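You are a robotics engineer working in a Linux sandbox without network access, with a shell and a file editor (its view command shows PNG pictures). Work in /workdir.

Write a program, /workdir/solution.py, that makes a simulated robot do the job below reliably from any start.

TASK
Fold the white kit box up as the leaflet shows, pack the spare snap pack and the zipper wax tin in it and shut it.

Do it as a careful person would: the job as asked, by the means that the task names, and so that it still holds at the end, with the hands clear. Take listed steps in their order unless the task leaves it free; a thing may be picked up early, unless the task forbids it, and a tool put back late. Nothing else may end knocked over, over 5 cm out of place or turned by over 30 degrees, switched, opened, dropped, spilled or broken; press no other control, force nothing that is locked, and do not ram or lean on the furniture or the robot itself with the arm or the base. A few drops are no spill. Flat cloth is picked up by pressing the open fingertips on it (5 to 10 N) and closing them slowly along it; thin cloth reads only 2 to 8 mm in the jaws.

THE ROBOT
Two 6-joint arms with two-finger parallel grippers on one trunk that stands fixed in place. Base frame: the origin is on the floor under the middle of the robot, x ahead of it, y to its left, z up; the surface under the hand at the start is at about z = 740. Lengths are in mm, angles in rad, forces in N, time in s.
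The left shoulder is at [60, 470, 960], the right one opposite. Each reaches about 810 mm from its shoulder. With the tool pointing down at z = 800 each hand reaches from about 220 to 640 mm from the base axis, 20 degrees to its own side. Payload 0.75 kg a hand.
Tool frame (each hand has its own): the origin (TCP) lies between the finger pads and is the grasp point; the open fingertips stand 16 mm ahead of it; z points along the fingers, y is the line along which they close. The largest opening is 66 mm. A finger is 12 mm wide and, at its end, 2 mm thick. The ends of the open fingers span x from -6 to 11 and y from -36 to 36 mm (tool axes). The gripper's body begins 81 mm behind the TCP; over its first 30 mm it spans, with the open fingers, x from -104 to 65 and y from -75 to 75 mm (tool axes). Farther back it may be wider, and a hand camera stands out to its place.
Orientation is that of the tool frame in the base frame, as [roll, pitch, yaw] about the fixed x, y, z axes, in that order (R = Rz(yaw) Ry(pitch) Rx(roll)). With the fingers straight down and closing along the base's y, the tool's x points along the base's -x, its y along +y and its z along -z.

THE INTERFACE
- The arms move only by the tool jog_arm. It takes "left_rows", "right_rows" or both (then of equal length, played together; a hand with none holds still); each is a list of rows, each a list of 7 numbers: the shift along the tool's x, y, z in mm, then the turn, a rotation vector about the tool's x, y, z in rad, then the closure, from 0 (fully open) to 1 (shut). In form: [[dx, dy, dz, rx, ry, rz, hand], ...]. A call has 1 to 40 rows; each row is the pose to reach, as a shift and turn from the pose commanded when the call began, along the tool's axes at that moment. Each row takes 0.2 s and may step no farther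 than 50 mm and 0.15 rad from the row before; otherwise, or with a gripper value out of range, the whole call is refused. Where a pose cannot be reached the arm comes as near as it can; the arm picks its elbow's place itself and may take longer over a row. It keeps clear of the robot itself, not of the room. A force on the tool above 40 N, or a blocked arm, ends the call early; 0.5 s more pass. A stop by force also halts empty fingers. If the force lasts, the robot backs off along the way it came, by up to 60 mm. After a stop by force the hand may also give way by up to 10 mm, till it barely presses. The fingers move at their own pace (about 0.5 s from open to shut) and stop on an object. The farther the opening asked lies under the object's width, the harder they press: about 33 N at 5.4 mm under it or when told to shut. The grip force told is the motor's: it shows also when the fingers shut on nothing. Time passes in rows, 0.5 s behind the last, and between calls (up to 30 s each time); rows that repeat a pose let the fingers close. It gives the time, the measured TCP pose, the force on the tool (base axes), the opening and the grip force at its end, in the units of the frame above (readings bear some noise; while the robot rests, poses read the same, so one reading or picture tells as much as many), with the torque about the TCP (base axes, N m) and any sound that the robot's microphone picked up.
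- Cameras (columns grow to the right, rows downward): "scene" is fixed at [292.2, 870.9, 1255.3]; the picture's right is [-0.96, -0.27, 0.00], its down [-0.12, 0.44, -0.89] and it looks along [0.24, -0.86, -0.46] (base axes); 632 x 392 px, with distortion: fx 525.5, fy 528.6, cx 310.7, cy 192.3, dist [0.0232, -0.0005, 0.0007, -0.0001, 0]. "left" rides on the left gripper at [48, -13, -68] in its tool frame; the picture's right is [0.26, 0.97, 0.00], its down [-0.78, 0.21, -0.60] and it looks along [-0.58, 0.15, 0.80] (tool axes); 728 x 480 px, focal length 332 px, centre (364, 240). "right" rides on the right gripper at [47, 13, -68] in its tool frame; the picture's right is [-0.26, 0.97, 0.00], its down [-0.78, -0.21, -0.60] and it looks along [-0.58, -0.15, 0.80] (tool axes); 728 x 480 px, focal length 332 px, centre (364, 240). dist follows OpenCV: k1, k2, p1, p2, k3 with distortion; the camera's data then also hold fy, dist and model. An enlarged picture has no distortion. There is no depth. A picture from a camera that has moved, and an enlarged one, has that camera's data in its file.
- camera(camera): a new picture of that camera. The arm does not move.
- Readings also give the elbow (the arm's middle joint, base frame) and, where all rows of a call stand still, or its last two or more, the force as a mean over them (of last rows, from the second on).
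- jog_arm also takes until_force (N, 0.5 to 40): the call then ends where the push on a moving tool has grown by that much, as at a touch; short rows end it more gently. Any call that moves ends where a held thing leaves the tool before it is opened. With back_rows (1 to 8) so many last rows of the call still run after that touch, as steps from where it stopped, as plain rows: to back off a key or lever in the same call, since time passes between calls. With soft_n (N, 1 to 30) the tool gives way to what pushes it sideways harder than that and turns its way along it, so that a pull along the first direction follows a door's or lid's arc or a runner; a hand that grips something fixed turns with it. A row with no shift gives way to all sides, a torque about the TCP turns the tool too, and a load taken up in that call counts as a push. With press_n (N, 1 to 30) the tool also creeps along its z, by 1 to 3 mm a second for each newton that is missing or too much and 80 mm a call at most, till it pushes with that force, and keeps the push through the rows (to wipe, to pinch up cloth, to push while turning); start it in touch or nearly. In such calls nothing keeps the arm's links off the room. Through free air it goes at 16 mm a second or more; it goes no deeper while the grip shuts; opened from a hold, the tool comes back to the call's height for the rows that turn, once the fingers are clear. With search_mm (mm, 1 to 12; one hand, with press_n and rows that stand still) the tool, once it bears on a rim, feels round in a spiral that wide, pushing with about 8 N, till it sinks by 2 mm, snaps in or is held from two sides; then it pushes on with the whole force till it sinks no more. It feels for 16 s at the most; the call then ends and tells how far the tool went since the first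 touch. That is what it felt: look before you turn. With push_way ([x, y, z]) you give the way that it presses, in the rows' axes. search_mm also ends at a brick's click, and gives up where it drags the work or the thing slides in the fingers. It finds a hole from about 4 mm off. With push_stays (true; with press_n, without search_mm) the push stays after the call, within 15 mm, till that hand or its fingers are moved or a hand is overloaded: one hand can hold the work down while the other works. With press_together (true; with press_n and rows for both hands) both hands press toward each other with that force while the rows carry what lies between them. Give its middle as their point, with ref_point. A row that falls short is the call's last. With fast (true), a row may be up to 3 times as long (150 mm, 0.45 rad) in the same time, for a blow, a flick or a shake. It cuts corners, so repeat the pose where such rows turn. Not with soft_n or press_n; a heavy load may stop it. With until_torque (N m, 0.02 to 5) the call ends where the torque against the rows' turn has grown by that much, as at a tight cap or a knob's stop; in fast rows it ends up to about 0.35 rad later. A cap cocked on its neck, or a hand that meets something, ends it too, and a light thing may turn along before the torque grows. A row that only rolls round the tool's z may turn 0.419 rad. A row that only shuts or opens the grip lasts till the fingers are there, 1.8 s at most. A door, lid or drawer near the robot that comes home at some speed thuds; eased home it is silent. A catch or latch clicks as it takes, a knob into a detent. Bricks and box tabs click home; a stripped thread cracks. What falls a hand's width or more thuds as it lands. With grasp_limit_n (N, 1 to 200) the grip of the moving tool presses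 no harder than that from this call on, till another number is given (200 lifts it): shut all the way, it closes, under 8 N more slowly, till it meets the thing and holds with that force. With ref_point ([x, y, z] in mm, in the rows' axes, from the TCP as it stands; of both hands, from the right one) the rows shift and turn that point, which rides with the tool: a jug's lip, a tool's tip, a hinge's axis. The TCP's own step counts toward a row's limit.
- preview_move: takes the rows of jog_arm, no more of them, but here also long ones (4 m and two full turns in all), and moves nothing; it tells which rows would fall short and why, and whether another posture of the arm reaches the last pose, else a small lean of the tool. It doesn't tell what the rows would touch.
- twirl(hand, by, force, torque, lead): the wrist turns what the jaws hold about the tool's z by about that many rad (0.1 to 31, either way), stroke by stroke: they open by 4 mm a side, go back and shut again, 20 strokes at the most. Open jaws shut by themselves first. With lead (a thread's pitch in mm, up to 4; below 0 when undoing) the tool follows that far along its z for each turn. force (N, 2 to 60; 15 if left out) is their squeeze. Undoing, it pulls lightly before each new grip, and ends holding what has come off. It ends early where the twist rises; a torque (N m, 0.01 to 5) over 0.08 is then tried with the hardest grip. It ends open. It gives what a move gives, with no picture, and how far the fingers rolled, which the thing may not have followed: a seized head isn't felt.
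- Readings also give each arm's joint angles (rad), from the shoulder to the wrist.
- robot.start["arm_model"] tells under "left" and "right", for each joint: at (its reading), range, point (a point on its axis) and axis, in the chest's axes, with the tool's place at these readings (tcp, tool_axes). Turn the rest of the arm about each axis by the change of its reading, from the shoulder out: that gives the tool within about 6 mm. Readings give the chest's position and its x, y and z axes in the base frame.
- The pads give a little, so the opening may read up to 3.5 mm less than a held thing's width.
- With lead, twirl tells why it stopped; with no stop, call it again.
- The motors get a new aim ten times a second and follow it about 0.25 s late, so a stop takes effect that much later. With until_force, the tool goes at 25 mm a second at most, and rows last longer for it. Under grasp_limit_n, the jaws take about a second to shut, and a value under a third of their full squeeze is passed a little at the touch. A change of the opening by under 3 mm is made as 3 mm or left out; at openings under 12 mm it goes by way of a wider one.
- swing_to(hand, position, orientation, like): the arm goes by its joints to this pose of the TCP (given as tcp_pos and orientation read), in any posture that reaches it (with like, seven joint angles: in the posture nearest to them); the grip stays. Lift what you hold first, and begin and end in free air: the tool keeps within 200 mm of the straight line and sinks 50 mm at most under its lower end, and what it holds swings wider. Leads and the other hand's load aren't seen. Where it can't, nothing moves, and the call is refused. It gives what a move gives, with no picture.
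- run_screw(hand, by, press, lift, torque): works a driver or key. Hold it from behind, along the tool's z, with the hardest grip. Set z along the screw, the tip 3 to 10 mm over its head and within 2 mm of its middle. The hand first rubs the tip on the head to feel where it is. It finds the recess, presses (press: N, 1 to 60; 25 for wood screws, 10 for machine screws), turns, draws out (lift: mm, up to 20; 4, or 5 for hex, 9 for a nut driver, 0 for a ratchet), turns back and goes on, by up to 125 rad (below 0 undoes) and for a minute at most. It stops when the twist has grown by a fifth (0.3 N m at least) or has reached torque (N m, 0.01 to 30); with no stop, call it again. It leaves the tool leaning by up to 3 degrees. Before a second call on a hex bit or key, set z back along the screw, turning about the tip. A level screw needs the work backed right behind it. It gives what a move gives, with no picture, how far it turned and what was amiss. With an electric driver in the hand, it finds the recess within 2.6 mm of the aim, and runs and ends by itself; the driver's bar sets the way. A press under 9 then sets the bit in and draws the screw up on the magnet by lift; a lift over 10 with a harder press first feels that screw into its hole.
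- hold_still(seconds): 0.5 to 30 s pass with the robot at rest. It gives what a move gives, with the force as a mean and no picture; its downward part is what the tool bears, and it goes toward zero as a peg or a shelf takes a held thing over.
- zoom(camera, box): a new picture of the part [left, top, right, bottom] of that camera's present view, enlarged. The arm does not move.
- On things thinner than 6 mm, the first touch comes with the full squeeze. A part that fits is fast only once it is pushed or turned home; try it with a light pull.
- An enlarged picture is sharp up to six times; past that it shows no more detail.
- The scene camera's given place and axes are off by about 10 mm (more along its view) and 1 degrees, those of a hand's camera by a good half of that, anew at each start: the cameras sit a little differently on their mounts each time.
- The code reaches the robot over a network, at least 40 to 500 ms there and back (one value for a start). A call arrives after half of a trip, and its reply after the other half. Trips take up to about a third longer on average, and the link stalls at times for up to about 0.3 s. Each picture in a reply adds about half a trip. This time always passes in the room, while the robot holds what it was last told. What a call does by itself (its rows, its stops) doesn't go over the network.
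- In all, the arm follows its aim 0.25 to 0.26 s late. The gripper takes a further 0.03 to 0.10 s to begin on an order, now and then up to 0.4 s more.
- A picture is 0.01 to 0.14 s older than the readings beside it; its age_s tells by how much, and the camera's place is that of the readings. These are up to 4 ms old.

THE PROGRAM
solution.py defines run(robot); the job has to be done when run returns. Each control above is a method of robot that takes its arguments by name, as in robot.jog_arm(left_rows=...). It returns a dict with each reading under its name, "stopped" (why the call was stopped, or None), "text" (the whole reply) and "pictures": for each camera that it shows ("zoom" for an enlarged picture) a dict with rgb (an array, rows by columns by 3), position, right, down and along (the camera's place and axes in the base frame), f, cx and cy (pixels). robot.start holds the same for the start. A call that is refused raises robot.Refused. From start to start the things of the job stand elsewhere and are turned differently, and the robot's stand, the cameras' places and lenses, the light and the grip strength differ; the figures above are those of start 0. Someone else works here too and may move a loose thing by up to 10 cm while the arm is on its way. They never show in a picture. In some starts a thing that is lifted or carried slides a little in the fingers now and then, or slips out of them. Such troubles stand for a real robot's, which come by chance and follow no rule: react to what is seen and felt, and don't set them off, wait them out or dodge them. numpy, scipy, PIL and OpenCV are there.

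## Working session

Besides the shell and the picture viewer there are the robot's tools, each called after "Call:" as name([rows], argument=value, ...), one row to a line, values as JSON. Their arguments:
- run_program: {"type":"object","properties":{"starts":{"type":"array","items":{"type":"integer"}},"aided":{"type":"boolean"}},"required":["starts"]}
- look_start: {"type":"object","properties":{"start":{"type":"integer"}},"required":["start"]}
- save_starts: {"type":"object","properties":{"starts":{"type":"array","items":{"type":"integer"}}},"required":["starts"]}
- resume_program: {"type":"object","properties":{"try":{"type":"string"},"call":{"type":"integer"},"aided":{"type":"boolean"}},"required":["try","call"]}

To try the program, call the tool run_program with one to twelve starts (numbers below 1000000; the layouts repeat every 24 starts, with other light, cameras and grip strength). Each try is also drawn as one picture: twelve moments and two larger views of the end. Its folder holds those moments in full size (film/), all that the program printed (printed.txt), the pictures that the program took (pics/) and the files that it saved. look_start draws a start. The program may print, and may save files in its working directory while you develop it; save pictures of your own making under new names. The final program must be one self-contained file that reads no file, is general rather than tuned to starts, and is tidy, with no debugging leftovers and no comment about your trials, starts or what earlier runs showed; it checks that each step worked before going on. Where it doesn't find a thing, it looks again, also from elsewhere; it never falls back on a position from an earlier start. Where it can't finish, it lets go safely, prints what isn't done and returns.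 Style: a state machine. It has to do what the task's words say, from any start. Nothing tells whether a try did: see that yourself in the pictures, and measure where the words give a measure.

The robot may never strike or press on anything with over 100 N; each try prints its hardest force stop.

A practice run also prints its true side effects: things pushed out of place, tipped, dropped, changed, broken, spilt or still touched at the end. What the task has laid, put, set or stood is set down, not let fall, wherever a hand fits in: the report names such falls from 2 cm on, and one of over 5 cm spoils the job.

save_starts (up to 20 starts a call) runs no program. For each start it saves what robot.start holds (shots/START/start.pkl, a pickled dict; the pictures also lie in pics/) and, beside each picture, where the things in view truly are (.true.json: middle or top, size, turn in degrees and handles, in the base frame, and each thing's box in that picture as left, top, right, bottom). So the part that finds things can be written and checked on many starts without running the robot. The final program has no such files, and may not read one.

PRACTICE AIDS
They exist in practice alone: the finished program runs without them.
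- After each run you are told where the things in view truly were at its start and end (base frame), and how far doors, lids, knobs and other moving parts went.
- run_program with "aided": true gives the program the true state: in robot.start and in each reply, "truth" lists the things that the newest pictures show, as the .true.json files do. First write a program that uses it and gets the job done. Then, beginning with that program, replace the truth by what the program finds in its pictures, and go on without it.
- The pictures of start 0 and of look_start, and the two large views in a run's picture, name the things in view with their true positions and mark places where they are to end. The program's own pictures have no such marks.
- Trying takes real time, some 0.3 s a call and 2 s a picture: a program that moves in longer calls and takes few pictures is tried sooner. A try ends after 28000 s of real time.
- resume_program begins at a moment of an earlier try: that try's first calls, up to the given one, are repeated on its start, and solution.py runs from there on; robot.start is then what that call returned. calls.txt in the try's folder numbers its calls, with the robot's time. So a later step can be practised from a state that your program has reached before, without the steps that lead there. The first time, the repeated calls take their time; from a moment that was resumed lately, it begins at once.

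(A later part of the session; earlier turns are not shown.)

```bash
cd /workdir && cat src/room.py src/things.py src/rig.py
```

```text
from space import *
from scipy import ndimage
# ---8<---
# ---------------------------------------------------------------- the table


def borders(view, box):
    """Where the table's colour ends in a view: rows of x, y, the way to the table, and how pale it is beyond."""
    cell = 2.5
    points = grid(*(box.point(0, 50)[k] + np.arange(-420, 420, cell) for k in (0, 1)), TABLE)
    colours, seen = view.colours(points)
    seen &= points[..., 0] > STAND[0] + 15
    if view.camera in HANDS:
        seen &= colours.max(-1) > 0.33 * view.white
    flat = apply(inv(box.T), points)
    card = np.any([within(name, flat, 6) for name in PANELS], 0)
    logs = np.log(colours + 8)
    look = np.stack([logs[..., 0] - logs[..., 2], logs[..., 0] - logs[..., 1], logs.mean(-1)], -1)
    around = ndimage.binary_dilation(card, iterations=20) & ~card & seen & (colours.max(-1) > 0.33 * view.white)
    if around.sum() < 200:
        return np.empty((0, 5))
    unlike = look - np.median(look[around], 0)
    wood = np.exp(-0.5 * ((unlike / [0.2, 0.12, 0.45]) ** 2).sum(-1))
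    slopes = np.array([ndimage.gaussian_filter(look / [0.1, 0.06, 0.15], (1, 1, 0), order) for order in ((1, 0, 0), (0, 1, 0))])
    strength = np.linalg.norm(slopes, axis=(0, 3))
    i, j = np.nonzero((strength > 0.35) & ndimage.binary_erosion(seen & ~card, iterations=4))
    way = np.array([ndimage.gaussian_filter(wood, 1.5, order)[i, j] for order in ((1, 0), (0, 1))])
    way /= np.linalg.norm(way, axis=0) + 1e-9

    def beside(image, cells):
        return map_coordinates(image, np.array([i, j]) + cells * way, order=1)
    crest = (strength[i, j] >= beside(strength, 1)) & (strength[i, j] > beside(strength, -1))
    keep = crest & (beside(wood, 3) > 0.4) & (beside(wood, 3) > beside(wood, -3) + 0.15)
    pale = (beside(unlike[..., 0], -3) < -0.15) & (beside(logs[..., 2], -3) > beside(logs[..., 2], 3) + 0.25)
    return np.column_stack([points[i, j, :2], way.T, pale])[keep]


def straight_line(marks, angles, middle, nearest, farthest):
    """The direction across the line that most of the marks lie on, and those marks."""
    best = (np.array([1.0, 0.0]), marks[:0])
    for angle in angles:
        way = np.array([math.cos(angle * RAD), math.sin(angle * RAD)])
        facing = marks[marks[:, 2:4] @ way > 0.9]
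        distance = (middle - facing[:, :2]) @ way
        counts, bounds = np.histogram(distance, np.arange(nearest, farthest, 2.0))
        on = np.abs(distance - bounds[np.convolve(counts, [1, 2, 1], "same").argmax()] - 1) < 3
        if on.sum() > len(best[1]):
            best = (way, facing[on])
    return best


class Room:
    """The free strip of the table, between its near edge and whatever stands at its back."""

    def __init__(self, views, box):
        found, middle = [borders(view, box) for view in views], box.point(0, 50)[:2]
        if not self.find_edge(np.vstack(found), middle, np.arange(-70, 70.1, 0.5), 30):
            raise Stuck("the table's edge is not to be seen")
        # From outside the table its side face shows too, and passes for more of the top.
        from_above = [marks for marks, view in zip(found, views) if self.depth(view.eye[:3, 3]) > -30]
        self.find_edge(np.vstack(from_above + [found[0][:0]]), middle, heading_of(self.inward) + np.arange(-2, 2.1, 0.5), 100)
        marks = np.vstack(found)
        _, at_back = straight_line(marks[marks[:, 4] > 0], heading_of(-self.inward) + np.arange(-12, 13), middle, 110, 400)
        self.back = np.percentile(self.depth(at_back), 3) if len(at_back) > 25 else self.depth(middle) + 250

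    def find_edge(self, marks, middle, angles, least):
        way, on_edge = straight_line(marks, angles, middle, 30, 330)
        if len(on_edge) >= least:
            across = np.linalg.svd(on_edge[:, :2] - on_edge[:, :2].mean(0), full_matrices=False)[2][1]
            self.inward = across * np.sign(across @ way)
            self.edge = (on_edge[:, :2] @ self.inward).mean()
        return len(on_edge) >= least

    def depth(self, points):
        """How far in from the table's edge the points lie."""
        return np.asarray(points)[..., :2] @ self.inward - self.edge
from room import *
# ---8<---
# ---------------------------------------------------------------- the things to pack

THICKNESS = 18.0


class Item:
    """A flat thing to pack. tint weighs a picture's log colours so that its own colour comes to more than 1."""

    def __init__(self, name, length, width, tint, across):
        self.name, self.width, self.tint, self.across = name, width, np.array(tint), across
        self.round = length == width
        turns = np.arange(20) * math.pi / 10
        outline = np.column_stack([np.cos(turns), np.sin(turns)]) if self.round else block((-1, 1), (-1, 1))
        self.corners = np.vstack([lift(outline * [length / 2, width / 2], z) for z in (0, THICKNESS)])
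        self.T = None
        self.seen = self.put = self.packed = False

    def points(self):
        return np.vstack([apply(self.T, self.corners * [scale, scale, 1]) for scale in (1, 0.5)])

    def grasps(self):
        """Poses of the tool in the thing's frame, each with the turns that the thing may then have in the box."""
        for lean, turn in itertools.product((0, 10, -10, 20, -20, 30, -30), range(0, 360, 30 if self.round else 180)):
            yield holding(pointing(turn, 90 + lean, 0), [2.5, 0, TIP], Z * (4 + abs(lean) / 10)), (-turn, 180 - turn)

    def blobs(self, view, room):
        """Places on the table where the view has a patch of the thing's colour that is not too large for it."""
        mask = (np.log(view.smooth + 8) @ self.tint > 1).astype("u1")
        _, _, stats, centres = cv2.connectedComponentsWithStats(cv2.morphologyEx(mask, cv2.MORPH_CLOSE, np.ones((3, 3))))
        for area, centre in zip(stats[1:, cv2.CC_STAT_AREA], centres[1:]):
            ray = view.eye[:3, :3] @ np.r_[(centre - view.centre) / view.focus, 1]
            far = (TABLE + THICKNESS / 2 - view.eye[2, 3]) / min(ray[2], -1e-6)
            point = view.eye[:3, 3] + far * ray
            if 120 < area * (far / view.focus[0]) ** 2 < 7000 and 0 < room.depth(point) < room.back + 150 and abs(point[1]) < 750:
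                yield point[:2]

    def fit(self, view, T, mm=14):
        """The pose near T at which the thing's outline suits the view best, and the share of the outline that is seen."""
        ring = apply(T, lift([(55 * math.cos(a), 55 * math.sin(a)) for a in np.arange(0, 6.28, 0.1)]))
        colours, seen = view.colours(ring[None])
        if seen.sum() < 10:
            return 0.0, T
        unlike = np.log(view.smooth + 8) - np.log(np.median(colours[seen], 0) + 8)
        shade = np.tanh(1.5 * np.linalg.norm(unlike - 0.75 * unlike.mean(-1, keepdims=True), axis=-1))
        shade[(view.hidden > 0) & (np.log(view.smooth + 8) @ self.tint < 0.7) & (view.camera in HANDS)] = np.nan
        scale = view.focus[0] / np.linalg.norm(T[:3, 3] - view.eye[:3, 3])
        prior, gone = np.diag([15, 15, 0.1, 0.001, 0.001, 0.001 if self.round else 0.5]) ** 2, np.zeros(6)
        for reach in [max(3, scale * mm * k) for k in (1, 0.7, 0.5, 0.3, 0.2, 0.15, 0.15)]:
            corners = apply(T, self.corners)
            rim = corners[cv2.convexHull(view.project(corners).astype("f4"), returnPoints=False)[:, 0]]
            pieces = [(a + (b - a) * t, unit(b - a)) for a, b in zip(rim, np.roll(rim, -1, 0))
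                      for t in np.linspace(0, 1, math.ceil(np.linalg.norm(b - a) / 4) + 2)[1:-1]]
            points, along = map(np.array, zip(*pieces))
            _, found, off, worth = find_edges(view, shade, points, along, points - corners.mean(0), reach)
            J = np.hstack([worth, np.cross(points - T[:3, 3], worth)])
            step, _ = robust_step(J[found], off[found], reach, np.linalg.inv(prior), gone)
            T, gone = nudged(T, step), gone + step
        return (found & (np.abs(off) < max(1, 1.5 * scale))).mean(), T

    def locate(self, view, place, height=0.0):
        """Fits the thing near a place, however it is turned."""
        away, best = unit(place - view.eye[:2, 3]), (0.0, None)
        for farther, turn in itertools.product((0, 16), [0] if self.round else range(0, 180, 30)):
            T = pose(rot(Z * turn * RAD), [*(place + farther * away), TABLE + height])
            best = max(best, self.fit(view, T), key=lambda fit: fit[0])
            if best[0] > 0.9:
                break
        return best


def kit():
    return [Item("spare snap pack", 68, 46, (-2.2, 0, 2.2), -31), Item("zipper wax tin", 50, 50, (0, 1.4, -1.4), 38)]
from things import *
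# ---8<---
# ---------------------------------------------------------------- moving and looking

HOLD, SLIDE = 13.0, 10.0
PARKED = {hand: Step(holding(pointing(-e * 65, 74, 0), TIP * Z, [330, e * 220, 980]), OPEN) for hand, e in zip(HANDS, (1, -1))}


class Rig(Arms):
    """The two arms and the cameras, with what is known of the table and the box."""

    def __init__(self, robot):
        super().__init__(robot)
        self.scene = View(robot.start["pictures"]["scene"], "scene")
        self.calibration = Calibration(self.scene)
        self.box, self.room = Box.at(450, 0, 0), None
        self.unsure = []
        self.items = kit()

    @property
    def obstacles(self):
        return np.vstack([np.empty((0, 3))] + [item.points() for item in self.items if item.T is not None])

    # -- looking

    def picture(self, camera):
        picture = self.take(self.robot.camera(camera=camera))["pictures"][camera]
        view = View(picture, camera, self[camera].q if camera in HANDS else None)
        view.eye = self.calibration.eye(view)
        return view

    def close_up(self, points, margin=25):
        """An enlarged picture of the points from the scene camera."""
        self.scene.eye = self.calibration.eye(self.scene)
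        pixels = self.scene.project(points)
        low, high = pixels.min(0) - margin, pixels.max(0) + margin
        frame = np.r_[low, high].clip(0, np.tile(self.scene.size, 2))
        view = View(self.take(self.robot.zoom(camera="scene", box=[int(c) for c in frame]))["pictures"]["zoom"], "scene")
        view.eye = self.calibration.eye(view)
        return view

    def viewpoints(self, hand, count):
        """Poses that show the flat blank to a hand's camera from very different postures of the arm."""
        poses, other = [], Sweep(OTHER[hand], [self[OTHER[hand]].step])
        for far in (220, 300, 380, 460):
            for u, v, turn, pitch, roll in itertools.product(
                    (-40, 40), (-50, 50, 130), (-60, -30, 0, 30, 60), (55, 70, 85), (0, 60, -60, 110, -110)):
                target = self.box.point(u, v)
                R = pointing(heading_of(target - SHOULDER[hand]) + turn, pitch, roll)
                step = Step(holding(R, apply(MOUNT[hand], far * Z), target), OPEN)
                if (R @ MOUNT[hand][:3, 2])[2] < -0.6 and tip_of(step.T)[2] > TABLE + 95 and self[hand].spare(step.T) > 0.12:
                    if self.roomy(hand, step, 38) and other.leaves(step) > 38:
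                        poses.append((joints(hand, step.T), step))
            if far >= 300 and len(poses) > 40:
                break
        chosen = [min(poses, key=lambda p: np.linalg.norm(p[0] - self[hand].q))]
        while len(chosen) < count:
            chosen.append(max(poses, key=lambda p: min(np.linalg.norm((p[0] - c[0]) * [3, 2, 2, 1, 1, 0.5]) for c in chosen)))
        return [step for _, step in min(itertools.permutations(chosen), key=lambda order: np.abs(np.diff(
            [self[hand].q, *(q for q, _ in order), self[hand].q], axis=0)).max(1).sum())]

    def fit_blank(self, view, box, mm):
        doubt = spread(view.eye[:3, 3] - box.T[:3, 3], 10, 0.04) + np.diag([15, 15, 0.1, 0.001, 0.001, 0.05]) ** 2
        return Fit([view], box, doubt, mm=mm)

    def calibrate(self):
        """Finds the flat blank and the table, and with the blank as a target the errors of the arms and the cameras."""
        self.park(*HANDS)
        calibration, views = self.calibration, [self.picture(camera) for camera in ("scene", *HANDS)]
        guesses = [guess for view in views for guess in search_box(view, self.box, 400, 180)[:2]]
        fit, guess = max(((self.fit_blank(views[0], guess, 30), guess) for guess in guesses), key=lambda pair: pair[0].count)
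        if fit.share < 0.5:
            raise Stuck("the flat box is not to be seen")
        calibration.fits = [fit]
        self.box = calibration.solve(guess)
        self.room = Room([self.picture("scene")], self.box)
        first = self.fit_blank(self.close_up(self.box.corners()), self.box, 10)
        calibration.fits = [first]
        for hand in HANDS:
            views = []
            for step in self.viewpoints(hand, 4):
                self.travel(**{hand: step})
                views.append(self.picture(hand))
                fit = self.fit_blank(views[-1], self.box, 50)
                if fit.share > 0.7 and fit.count > 90:
                    calibration.fits.append(fit)
                    self.box = calibration.solve(self.box)
            calibration.fingers[hand] = fit_fingers(views, self[hand].gap)[:2]
            self.park(hand)
        again = self.close_up(self.box.corners())
        again.eye = first.views[0].eye @ inv(first.views[0].told) @ again.told
        if Fit([again], first.box, np.eye(6) * 1e-8, mm=2).share < max(0.45, 0.7 * first.share):
            raise Stuck("the box was moved while the cameras were being set up")
        self.box = calibration.solve(self.box)
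        for hand in HANDS:
            self[hand].offset = calibration.offsets(hand)[0]
        views = [self.picture(camera) for camera in ("scene", *HANDS)] + [copy.copy(fit.views[0]) for fit in calibration.fits[1:]]
        for view in views:
            view.eye = calibration.eye(view)
        self.room = Room(views, self.box)

    def spot(self, item, views):
        """Looks for a thing to pack, first where it was last seen."""
        fits = [item.fit(view, item.T, 6) for view in views if item.T is not None]
        if max((share for share, _ in fits), default=0) < 0.75:
            fits += [item.locate(view, place) for view in views for place in item.blobs(view, self.room)]
        share, T = max(fits, default=(0, None), key=lambda fit: fit[0])
        item.seen = share > 0.5
        if item.seen:
            item.T = T

    def lookouts(self, target):
        """Poses from which a hand's camera looks down on a point of the table."""
        for hand in sorted(HANDS, key=lambda hand: np.linalg.norm(target - SHOULDER[hand])):
            for turn, pitch in itertools.product((0, 30, -30), (100, 90, 80, 70)):
                R = pointing(heading_of(target - SHOULDER[hand]) + turn, pitch, 0)
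                step = self.above(hand, Step(holding(R, apply(MOUNT[hand], [0, -50, 300]), target), OPEN))
                if self.allowed(hand, [step]):
                    yield hand, step

    def look_around(self, last):
        """Views from the hands' cameras: of where something was last seen, and then of the whole table."""
        for target in last + [self.table_point(depth, across) for depth in (120, 270) for across in (-300, 0, 300)]:
            for hand, step in itertools.islice(self.lookouts(target), 1):
                self.travel(**{hand: step})
                view = self.picture(hand)
                self.park(hand)
                yield view

    def search(self, item):
        for view in self.look_around([] if item.T is None else [item.T[:3, 3]]):
            self.spot(item, [view])
            if item.seen:
                return
        raise Stuck(f"the {item.name} is not to be seen")

    def table_point(self, depth, across):
        """The point of the table that lies so far in from its edge and so far to the robot's left."""
        inward = self.room.inward
        left, ahead = np.array([-inward[1], inward[0]]), (self.room.edge + depth) * inward
        return lift(ahead + left * (across - ahead[1] / left[1]), TABLE)

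    def views(self):
        return [self.close_up(np.vstack([self.box.corners(), self.box.point(0, 0, 110)]))] + [self.picture(hand) for hand in HANDS]

    def follow(self):
        """Finds the box near where it should be, and how far the creases are bent that have been worked on."""
        views = self.views()
        fit = track(views, self.box, self.unsure)
        if fit.share > 0.45:
            self.box, self.unsure = fit.box.level(), []
            return views[1:]
        return None

    def look(self):
        """Finds the box, wherever it has got to, and the things to pack."""
        scene = self.picture("scene")
        elsewhere = itertools.chain([scene], self.look_around([self.box.T[:3, 3]]))
        expected = self.box
        while not (views := self.follow()):
            self.box = expected
            if not (view := next(elsewhere, None)):
                raise Stuck("the box is not to be seen")
            self.box = find_again([view] + [self.picture(hand) for hand in HANDS], expected).box.level()
        self.spot_items([scene] + views)

    def confirm(self):
        """Makes sure that nobody has moved the box while the hands were on their way to it."""
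        fit = Fit([self.close_up(self.box.corners())], self.box, ON_TABLE, mm=8)
        if fit.expected > 80 and fit.share < 0.2:
            raise Stuck("the box is no longer where it was")

    def spot_items(self, views):
        for item in self.items:
            self.spot(item, views)

    # -- moving through free air

    def roomy(self, hand, step, margin=8):
        """Whether the hand keeps off the table, the robot's stand and what stands behind the box."""
        points = apply(step.T, hand_shape(hand, 6 * round(step.gap / 6))[0][:88])
        if points[32:, 2].min() < TABLE + margin or ((points[:, 0] < STAND[0]) & (points[:, 2] < STAND[1])).any():
            return False
        if self.room is None:
            return True
        if points[:, 2].min() < TABLE - 2:
            tips, roots = points[:32].reshape(2, 4, 4, 3).swapaxes(0, 1)[:2]
            fingers = np.linspace(tips, roots, 25)
            if self.room.depth(fingers[fingers[..., 2] < TABLE + 1]).max() > -6:
                return False
        return self.room.depth(points).max() < self.room.back - margin and clearance(hand, step, self.obstacles) > margin

    def allowed(self, hand, steps):
        return all(self[hand].spare(step.T) > 0 and self.roomy(hand, step) for step in steps)

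    def above(self, hand, step, height=None):
        """The same pose, high enough to pass over the box."""
        height = height or max(self.box.corners()[:, 2].max(), TABLE + 25) + 25
        return step.shifted(Z * max(0, height - hand_points(hand, step)[:, 2].min()))

    def route(self, hand, start, goal, straight, height=None):
        """A way over the box that turns the wrist evenly in its joints; straight keeps the fingertips on a line."""
        a, b = joints(hand, start.T), joints(hand, goal.T)
        steps = []
        for t in np.linspace(0, 1, math.ceil(np.abs(b - a).max() / 0.1) + 2)[1:-1]:
            step = Step(forward(hand, a + (b - a) * t), goal.gap)
            shift = straight * (tip_of(blend(start.T, goal.T, t)) - tip_of(step.T))
            steps.append(self.above(hand, step.shifted(shift), height))
        return steps + [goal]

    def best_route(self, hand, goal, others):
        """The way to the goal that leaves the most room to the other arm at its given steps, and that room."""
        start, taken = self[hand].step, Sweep(OTHER[hand], others)

        def room(way):
            turns = np.abs(np.diff([joints(hand, step.T) for step in [start] + way], axis=0)).max()
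            return min(25, *map(taken.leaves, way)) - 50 * (turns > 0.3 or not self.allowed(hand, way[:-1]))
        best = (-np.inf, None)
        for straight in (1, 0.5, 0, None):
            way = (self.route(hand, start, goal, straight) if straight is not None else
                   self.route(hand, start, PARKED[hand], 0) + self.route(hand, PARKED[hand], goal, 0))
            best = max(best, (room(way), way), key=lambda option: option[0])
            if best[0] >= 25:
                break
        return best

    def travel(self, **goals):
        """Takes the hands to the goals, together if they have the room, else one after the other."""
        plans = {}
        for first in goals:
            second = OTHER[first]
            room, way = self.best_route(first, goals[first], [self[second].step])
            if second not in goals:
                plans[room] = [{first: way}]
                continue
            more, last = self.best_route(second, goals[second], [self[first].step] + way)
            if min(room, more) > 15:
                plans = {room: [{first: way, second: last}]}
                break
            more, last = self.best_route(second, goals[second], [goals[first]])
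            plans[min(room, more)] = [{first: way}, {second: last}]
        for ways in plans[max(plans)]:
            count = max(map(len, ways.values()))
            if not self.move(230, True, **{hand: way + way[-1:] * (count - len(way)) for hand, way in ways.items()}):
                raise Stuck("an arm was stopped on its way")

    def rise(self, *hands):
        self.move(120, True, **{hand: [self.above(hand, self[hand].step.shifted(Z))] for hand in hands})

    def park(self, *hands):
        self.rise(*hands)
        self.travel(**{hand: PARKED[hand] for hand in hands})

    def approach(self, **goals):
        """Goes over the box to the goals and down to them."""
        self.rise(*goals)
        self.travel(**{hand: self.above(hand, goal) for hand, goal in goals.items()})
        if not any(self[hand].push.any() for hand in HANDS):
            self.confirm()
        if not self.place(100, **{hand: [goal] for hand, goal in goals.items()}):
            raise Stuck("a hand met something on its way down")

    # -- pressing on the card

    def press(self, force=HOLD, **steps):
        self.approach(**{hand: step.shifted(10 * Z) for hand, step in steps.items()})
        self.move(30, **{hand: [step, Step(step.T, step.gap, -force * Z)] for hand, step in steps.items()})

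    def release(self, *hands):
        self.move(40, **{hand: [self[hand].step.shifted(0 * Z), self[hand].step.shifted(10 * Z)] for hand in hands})

    def holder(self, hand, spots, taken):
        """The best way for a hand to press on one of the spots, which are given best first."""
        options = []
        for (k, spot), turn, pitch, roll in itertools.product(
                enumerate(spots), (0, -30, 30, -60, 60), (85, 75, 66, 58, 50, 42, 34), (0, 90, -90, 180)):
            options.append((k * 3 + (85 - pitch) / 4 + abs(turn) / 30, spot, turn, pitch, roll))
        best = (-np.inf, None)
        for _, spot, turn, pitch, roll in sorted(options, key=lambda option: option[0]):
            if self.room.depth(spot) < 15:
                continue
            step = fingertip(pointing(heading_of(spot - SHOULDER[hand]) + turn, pitch, roll), spot)
            if self.allowed(hand, [step, step.shifted(90 * Z)]):
                room = taken.leaves(step)
                if room > best[0]:
                    best = (room, step)
                if room > 12:
                    break
        if best[0] < 6:
            raise Stuck("no room for the holding hand")
        return best[1]

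    # -- sliding the box over the table

    def kept_on_table(self, box):
        """The box, shifted so that it keeps off the back of the table and the things on it, and does not tip over its edge."""
        corners, inward = box.corners(), lift(self.room.inward)
        shift = min(0, self.room.back - 3 - self.room.depth(corners).max())
        shift = max(shift, 35 - self.room.depth(box.point(0, 45)),
                    (STAND[0] - 3 - corners[corners[:, 2] > TABLE + 30, 0].min(initial=1e3)) / inward[0])
        box = Box(pose(p=inward * shift) @ box.T, box.angles)
        low = card_points(box)
        low = low[low[:, 2] < TABLE + THICKNESS + 4]
        for item in self.items:
            if item.T is not None and not item.packed:
                away = np.cross(Z, inward) * np.sign(np.cross(Z, inward) @ (box.T[:3, 3] - item.T[:3, 3]))
                ahead, aside = (low - item.T[:3, 3]) @ away, (low - item.T[:3, 3]) @ inward
                near = np.abs(aside) < 55
                shift = away * (np.sqrt(55 ** 2 - aside[near] ** 2) - ahead[near]).max(initial=0)
                box, low = Box(pose(p=shift) @ box.T, box.angles), low + shift
        return box

    def slide_path(self, goal):
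        pivot = pose(p=45 * Y)
        a, b = self.box.T @ pivot, goal.T @ pivot
        count = math.ceil(max(np.linalg.norm(a[:3, 3] - b[:3, 3]) / 25, np.linalg.norm(offset(a, b)[3:]) / 0.15))
        path = [self.box]
        for t in np.linspace(0, 1, count + 1)[1:]:
            T = pose(blend(a, b, t)[:3, :3], blend(a, b, min(1, 1.6 * t))[:3, 3])
            path.append(self.kept_on_table(Box(T @ inv(pivot), self.box.angles)))
        return path

    def sliders(self, path):
        """Ways for both hands to keep a fingertip on the card while it follows the path; None if there are none."""
        probes = [path[k] for k in sorted({round(t) for t in np.linspace(0, len(path) - 1, 4)})]
        walls = [standing(box) for box in probes]
        spots = self.box.flat_spots()

        def steps(hand, boxes, spot, pitch, roll):
            points = [box.point(*spot, 2 * HALF_CARD) for box in boxes]
            return [fingertip(pointing(heading_of(p - SHOULDER[hand]), pitch, roll), p) for p in points]

        def options(hand):
            for spot in spots:
                if min(self.room.depth(box.point(*spot)) for box in probes) < 15:
                    continue
                for roll in (0, 90, -90, 180):
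                    for pitch in (82, 72, 62, 52):
                        way = steps(hand, probes, spot, pitch, roll)
                        if self.allowed(hand, way) and all(clearance(hand, *pair) > 6 for pair in zip(way, walls)):
                            yield way, (spot, pitch, roll)
                            break

        def worth(pair):
            (_, (a, pitch_a, _)), (_, (b, pitch_b, _)) = pair
            return min(math.dist(a, b), 320) + min(pitch_a, pitch_b)
        for (left, one), (right, two) in sorted(itertools.product(*map(options, HANDS)), key=worth, reverse=True):
            if math.dist(one[0], two[0]) > (170 if len(path) > 4 else 90) and all(
                    Sweep("left", [a]).leaves(b) > 18 for a, b in zip(left[::-1], right[::-1])):
                left, right = steps("left", path, *one), steps("right", path, *two)
                if all(Sweep("left", [a]).leaves(b) > 12 for a, b in zip(left, right)):
                    return {"left": left, "right": right}
        return None

    def slide(self, goal):
        """One stroke with a fingertip of each hand on the card. The card lags, so the stroke goes a little past the goal."""
        path = self.slide_path(goal)
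        path.append(Box(blend(path[-2].T, path[-1].T, 1.3), goal.angles))
        while not (ways := self.sliders(path)):
            if len(path) <= 2:
                raise Stuck("the hands cannot reach the box together")
            path = path[:max(2, len(path) * 2 // 3)]
        self.press(SLIDE, **{hand: way[0] for hand, way in ways.items()})
        self.move(60, **{hand: [Step(step.T, 0.0, -SLIDE * Z) for step in way[1:]] for hand, way in ways.items()})
        self.release(*HANDS)
        self.box = path[-1]
        self.park(*HANDS)
```

```bash
cd /workdir && cat src/craft.py
```

```text
from rig import *
# ---8<---
# ---------------------------------------------------------------- folding

WALL = 55.0
LID_END = 244.9
SET = 0.6
FRONT_EARS = [("ear", s, -1) for s in (1, -1)]
ROLLED = {"front": 90, "top": 85, "inner": 95}
SWINGS = (0, 10, -10, 20, -20, 30, -30)
# Where the upper and the lower fingertip go to roll the front wall: how far in from its foot, and how high.
ROLL = [(-96, 40, -97.2, 38.4), (-75, 68, -76.2, 66.4), (-53, 88, -81, 48), (-25, 101, -59, 52), (-1, 104, -36, 54), (19, 100, -18, 51),
        (35, 88, -13, 46), (45, 73, -11, 40), (48, 57, -9, 27), (46, 42, -6, 15), (39, 28, -4.5, 13), (29, 18, -4.5, 13), (17, 13, -4, 13)]


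# For a finger that turns a panel up: the panel's length, where along its crease it may be taken, and where it is pushed.
REACH = {"side": (WALL, (-95, 50), (43, -10)), "front": (116, (-74, 74), (43, 0)), "wing": (47.3, (184, 214), (35, 196)),
         "flap": (45.8, (-61, 61), (34, -30)), "back": (178.2, (-76, 76), (165, 0))}
# Where the box may lie for a step: how deep on the table, how turned against the edge, and how far to the left.
STATIONS = {"side": ((52, 46, 58, 40), (-90, -95, -85), (50, 20, 80)),
            "front": ((56, 50, 64, 44), (-8, -12, -4), (20, 0, 50, -20, 80)),
            "roll": ((60, 75, 50), (-8, -12, -4), (20, 0, 50, -20, 80)),
            "wing": ((180, 186, 174), (90, 95, 85), (0, 30, -30, 60)),
            "flap": ((122, 116, 104, 92), (20, 16, 12), (-50, -20, -80, 10)),
            "back": ((116, 122, 104, 92, 80), (20, 16, 12, 8), (-50, -20, -80, 10)),
            "lid": ((120, 100, 150), (10, 20, 0, -15), (0, -40, 40, 80))}


def holding_spots(name):
    """Where a finger may hold the card down while the panel is turned up, the best places first."""
    if name == "flap":
        return [(u, v) for v in (168, 156) for u in (35, 50, 20)]
    if kind(name) == "wing":
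        return [(-name[1] * u, v) for u in (10, 30, 50) for v in (160, 148)]
    away = {"front": (0, 1), "back": (0, -0.01)}.get(name) or (-name[1], 0)
    spots = itertools.product((-45, -22, 0, 22, 45), (-35, -12, 12, 35))
    return sorted(spots, key=lambda spot: abs(np.dot(spot, away) - 25) + 0.2 * math.hypot(*spot))


def ramp(x, *pairs):
    return float(np.interp(x, *zip(*pairs)))


class Crease:
    """A level crease. Points are given from a place on it: so far out from it, and so high above it."""

    def __init__(self, box, name, along=0.0):
        parent, point, axis, _ = PANELS[name]
        T = box.frames()[parent]
        self.axis = T[:3, :2] @ axis
        self.out = np.cross(Z, self.axis)
        self.along = T[:3, :2] @ np.abs(axis)
        self.centre = apply(T, lift(point)) + along * self.along

    def at(self, out, height, along=0.0):
        return self.centre + out * self.out + height * Z + along * self.along

    def around(self, radius, angle, behind=2.5, along=0.0):
        """A point behind the panel when that stands at the angle."""
        cosine, sine = math.cos(angle * RAD), math.sin(angle * RAD)
        return self.at(radius * cosine + behind * sine, radius * sine - behind * cosine, along)

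    def facing(self, pitch, swing, flip):
        """The tool's axes with the fingers' faces along the crease, pointing down across it and by swing along it."""
        return pointing(heading_of(-self.out), pitch, flip) @ rot(Y * swing * RAD)

    def hand(self):
        """The hand on whose side the panel lies."""
        return "left" if self.out[1] > 0 else "right"


class Folder(Rig):
    """Folds the creases of the box, one hand holding it down while the other works."""

    # -- placing the box for a step

    def station(self, depth, turn, across=0.0):
        """The box with its middle so deep on the table, turned against the edge, and so far to the left."""
        middle = self.table_point(depth, across)[:2]
        return self.kept_on_table(Box.at(*middle, heading_of(self.room.inward) + turn, self.box.angles))

    def stations(self, depths, turns, acrosses):
        """All such places, those that are made of the first of each list first."""
        ranked = sorted(itertools.product(*map(enumerate, (depths, turns, acrosses))), key=lambda picks: sum(k for k, _ in picks))
        return (self.station(*(value for _, value in picks)) for picks in ranked)

    def imagine(self, box, plan):
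        """What plan gives with the box lying so, or None if it finds no way."""
        trial = copy.copy(self)
        trial.box = box
        try:
            return plan(trial)
        except Stuck:
            return None

    def arrange(self, plan, *places):
        """Gives what plan makes of the box, after moving the box to one of the places if that is needed."""
        for _ in range(8):
            if found := self.imagine(self.box, plan):
                return found
            goal = next((box for box in self.stations(*places) if self.imagine(box, plan)), None)
            if goal is None:
                raise Stuck("there is no place on the table where the hands have room for it")
            if max(self.box.angles["side", s] for s in (-1, 1)) > 60:
                self.carry(goal)
            else:
                self.slide(goal)
            self.look()
        raise Stuck("the box does not get to where the hands need it")

    def drags(self, path):
        """Ways to pinch a standing wall and take the box along the path, each with how good it is."""
        walls = [((s * 86.5, v), (1, 0), [("side", s)])
                 for v in (0, 25, -25) for s in (1, -1) if self.box.angles["side", s] > 60]
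        if self.box.angles["inner"] > 80:
            walls = [((u, -63.3), (0, 1), carried_by("front") + FRONT_EARS) for u in (0, 35, -35)] + walls
        for (k, (spot, normal, names)), hand, tilt, flip in itertools.product(
                enumerate(walls), HANDS, (0, 15, -15, 30, -30), (90, -90)):
            grasp = holding(rot(lift(normal) * tilt * RAD) @ pointing(heading_of(normal), 90, flip), [2.5, 0, TIP], lift(spot, 27))
            way = [Step(box.T @ grasp, 0.0) for box in path]
            way = [Step(way[0].T, 44.0)] + way + [Step(way[-1].T, 30.0)]
            spare = min(self[hand].spare(step.T) for step in way)
            turns = np.abs(np.diff([joints(hand, step.T) for step in way], axis=0)).max()
            if turns < 0.5 and self.allowed(hand, way + [self.above(hand, way[0]), self.above(hand, way[-1])]):
                if clearance(hand, way[0], standing(self.box, names)) > 4:
                    yield min(spare, 0.3) - abs(tilt) / 150 - k / 100, hand, way

    def carry(self, goal):
        """Drags the box by a wall toward the goal, as far as one hand can take it."""
        path = self.slide_path(goal)
        while not (options := list(self.drags(path))):
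            if len(path) <= 2:
                raise Stuck("no hand can take the box there")
            path = path[:max(2, len(path) * 3 // 4)]
        _, hand, way = max(options, key=lambda option: option[0])
        self.approach(**{hand: way[0]})
        self.pinch(hand)
        self.place(90, **{hand: [step.shifted(3 * Z) for step in way[1:-1]] + [way[-2].shifted(Z)]})
        self.box = Box(self[hand].now @ inv(way[0].T) @ self.box.T, self.box.angles).level()
        self.grip(hand, way[-1].gap)
        self.park(hand)

    # -- one hand holds, the other works

    def choose(self, hand, ways, walls, room=4):
        """The first of the ways, each given in parts, that the hand can go without touching the walls."""
        for parts in ways:
            way = sum(parts, [])
            if self.allowed(hand, way + [self.above(hand, way[0]), self.above(hand, way[-1])]):
                if all(clearance(hand, step, walls) > room for step in way):
                    return parts
        raise Stuck(f"the {hand} hand finds no room")

    def helper(self, worker, spots, way, bends, height=2 * HALF_CARD):
        """How the other hand can hold the box down, out of the way of the worker and of the panels as they move."""
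        walls = np.vstack([standing(self.box.bent(angles)) for angles in [{}] + bends])
        taken = Sweep(worker, [self.above(worker, way[0])] + way + [self.above(worker, way[-1])], walls[walls[:, 2] > TABLE + height + 1])
        return {OTHER[worker]: self.holder(OTHER[worker], [self.box.point(u, v, height) for u, v in spots], taken)}

    def work(self, speed, hand, way):
        """Goes a way in touch with the card. A panel that slips from between the fingers is no reason to stop."""
        for _ in range(4):
            if self.move(speed, **{hand: way}):
                return
            if "left the tool" not in self.reply["stopped"]:
                break
            way = way[np.argmin([np.linalg.norm(tip_of(step.T) - self[hand].tip) for step in way]):]
        raise Stuck("a finger was stopped")

    def pinch(self, hand):
        self.grip(hand, 0)
        if self[hand].gap < 0.9:
            raise Stuck("the fingers shut on nothing")

    def let_go(self, hand):
        """Lifts the working hand and then the holding one, and takes both out of view."""
        self.rise(hand)
        self.release(OTHER[hand])
        self.park(hand)
        self.park(OTHER[hand])

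    def scoops(self, crease, length, span):
        """Places along a panel's edge where it overhangs the table, with points that lead a finger under it there."""
        slope = self.room.inward @ crease.along[:2]
        for overhang in (22, 18, 30):
            along = -(self.room.depth(crease.at(length - 6, 0)) + overhang) / math.copysign(max(abs(slope), 0.1), slope)
            if span[0] < along < span[1] and abs(slope) > 0.5:
                yield along, [crease.at(length + out, height, along) for out, height in ((38, 16), (12, -6), (1, -6), (-7, -3))]

    # -- turning a panel up with one finger

    def shovels(self, name, top):
        """Ways for a finger to get behind a panel, to turn it up to an angle, and to let it spring back."""
        crease, now = Crease(self.box, name), self.box.angles[name]
        length, span, (radius, middle) = REACH[kind(name)]
        starts = list(self.scoops(crease, length, span)) if now < 25 else [(middle, [])]
        angles = np.linspace(8 if now < 25 else now - 20, top, round(top / 7))
        for swing, pitch, (along, entry), flip in itertools.product(SWINGS, (46, 54), starts, (90, -90)):
            arc = [crease.around(ramp(angle, (30, length - 12), (60, radius)), angle,
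                                 ramp(angle, (10, 4), (40, 2.5)), ramp(angle, (25, along), (70, middle))) for angle in angles]
            back = [point for point, angle in zip(arc, angles) if angle > min(SET * (top - 10) - 18, 70)][::-1]
            parts = entry or [arc[0] + 25 * crease.out], arc, back + [back[-1] + 25 * crease.out + 10 * Z]
            yield [[blade(crease.facing(pitch, swing, flip), point, crease.out) for point in part] for part in parts]

    def plan_lift(self, name, top):
        hand = Crease(self.box, name).hand()
        parts = self.choose(hand, self.shovels(name, top), standing(self.box, carried_by(name) + FRONT_EARS * (name == "front")))
        bends = [{name: angle} for angle in np.linspace(0, top, 8)]
        swept = np.vstack([standing(self.box.bent(angles)) for angles in bends])
        if ((swept[:, 0] < STAND[0] - 12) & (swept[:, 2] > TABLE + 30) & (swept[:, 2] < STAND[1])).any():
            raise Stuck("the card would meet the robot's stand")
        return hand, parts, self.helper(hand, holding_spots(name), sum(parts, []), bends)

    def turn_up(self, name, top, seconds):
        """Bends a panel to an angle and keeps it there for a while, so that the crease sets."""
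        hand, (entry, arc, back), holder = self.arrange(lambda rig: rig.plan_lift(name, top), *STATIONS[kind(name)])
        self.press(**holder)
        self.unsure = carried_by(name) if kind(name) == "side" else [name]
        self.approach(**{hand: entry[0]})
        self.work(30, hand, entry[1:] + arc[:1])
        self.work(60, hand, arc[1:])
        self.wait(seconds)
        self.probe(hand, arc[-1])
        self.move(80, True, **{hand: back})
        self.box = self.box.bent({name: SET * (top - 10)})
        self.let_go(hand)

    # -- the ears

    def twists(self, name, inward, places, bends):
        """Ways to hold a panel by its faces at a place on its edge, and turn it with the hand."""
        for place, tilt, flip in itertools.product(places, (0, 10, -10, 18, -18), (1, -1)):
            grasp = holding(rot(Z * tilt * RAD) @ axes(lift(inward), y=flip * Z), [2.5, 0, TIP], lift(place) + 16 * lift(inward))
            way = [Step(self.box.bent(angles).frames()[name] @ grasp, 0.0) for angles in bends]
            yield [[Step(way[0].T, 42.0)] + way[1:]]

    def plan_ear(self, s, w):
        side, ear = ("side", s), ("ear", s, w)
        hand = Crease(self.box, side).hand()
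        bends = [{ear: angle, side: ramp(angle, (0, self.box.angles[side]), (40, 85))}
                 for angle in np.linspace(max(self.box.angles[ear], -12), 168, 23)]
        ways = self.twists(ear, (-s, 0), [(s * 139.7, w * v) for v in (101, 94, 87)], bends)
        way, = self.choose(hand, ways, standing(self.box, [side, ear]))
        return hand, way, self.helper(hand, [(-s * u, v) for u, v in ((60, 150), (100, 195), (60, 220))], way, [])

    def fold_ear(self, s, w):
        turns = [-90 + s * turn for turn in (8, 14, 2)]
        hand, way, holder = self.arrange(lambda rig: rig.plan_ear(s, w), (55, 45), turns, (40, 10, 70))
        self.press(**holder)
        self.unsure = [("ear", s, w), ("side", s)]
        self.approach(**{hand: way[0]})
        self.pinch(hand)
        self.work(90, hand, way[1:])
        self.wait(5)
        self.work(90, hand, way[:12:-1])
        self.grip(hand, 24)
        self.box = self.box.bent({("ear", s, w): 90})
        self.let_go(hand)

    # -- the front wall and its roll

    def rolls(self):
        """Ways for one finger to roll the front wall's upper part in, while the other backs the wall."""
        crease = Crease(self.box, "front")
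        for swing, flip in itertools.product(SWINGS, (90, -90)):
            yield [[blade(crease.facing(math.atan2(a - c, b - d) / RAD, swing, flip), crease.at(-a, b), -crease.out,
                          max(0, math.hypot(a - c, b - d) - 2)) for a, b, c, d in ROLL]]

    def plan_roll(self):
        hand = Crease(self.box, "front").hand()
        way, = self.choose(hand, self.rolls(), standing(self.box, carried_by("front") + FRONT_EARS))
        bends = [{"front": 90, "top": angle} for angle in (0, 30, 60, 90, 120)]
        return hand, way, self.helper(hand, [(u, v) for v in (35, 45) for u in (10, -10, 30, -30)], way, bends)

    def roll_front(self):
        """Rolls the wall in and pinches it. Rocking the hand back then lifts the tabs over the floor into their slots."""
        hand, way, holder = self.arrange(lambda rig: rig.plan_roll(), *STATIONS["roll"])
        crease = Crease(self.box, "front")
        self.press(**holder)
        self.unsure = ["front", "top", "inner"]
        self.approach(**{hand: way[0]})
        self.work(45, hand, way[1:])
        self.pinch(hand)
        held = self[hand].now
        for _ in range(3):
            self.work(30, hand, [Step(turn_about(tip_of(held) + 9 * crease.out, crease.axis * turn * RAD) @ held, 0.0)
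                                 for turn in (-9, 3)])
            self.probe(hand)
            if self[hand].gap < 10:
                break
        self.grip(hand, 30)
        self.box = self.box.bent(ROLLED)
        self.let_go(hand)

    def presser(self, spots, height):
        """A hand and a pose for it to press on one of the spots of the box from above."""
        for spot, pitch, hand, turn in itertools.product(spots, (90, 80, 70), HANDS, (0, 180, 90, -90)):
            point = self.box.point(*spot, height)
            lean = rot(np.cross(unit(point - SHOULDER[hand]), Z) * (90 - pitch) * RAD)
            step = fingertip(lean @ pointing(self.box.yaw + turn, 90, 0), point)
            if self.allowed(hand, [step, step.shifted(50 * Z)]) and clearance(hand, step.shifted(8 * Z), standing(self.box)) > 4:
                return {hand: step}
        raise Stuck("no hand can press there")

    def lock_tabs(self):
        """Presses on the rolled wall, so that its tabs click into the floor."""
        goal = self.presser([(0, -62.5)], WALL + 3)
        self.press(14, **goal)
        self.release(*goal)
        self.park(*goal)
```

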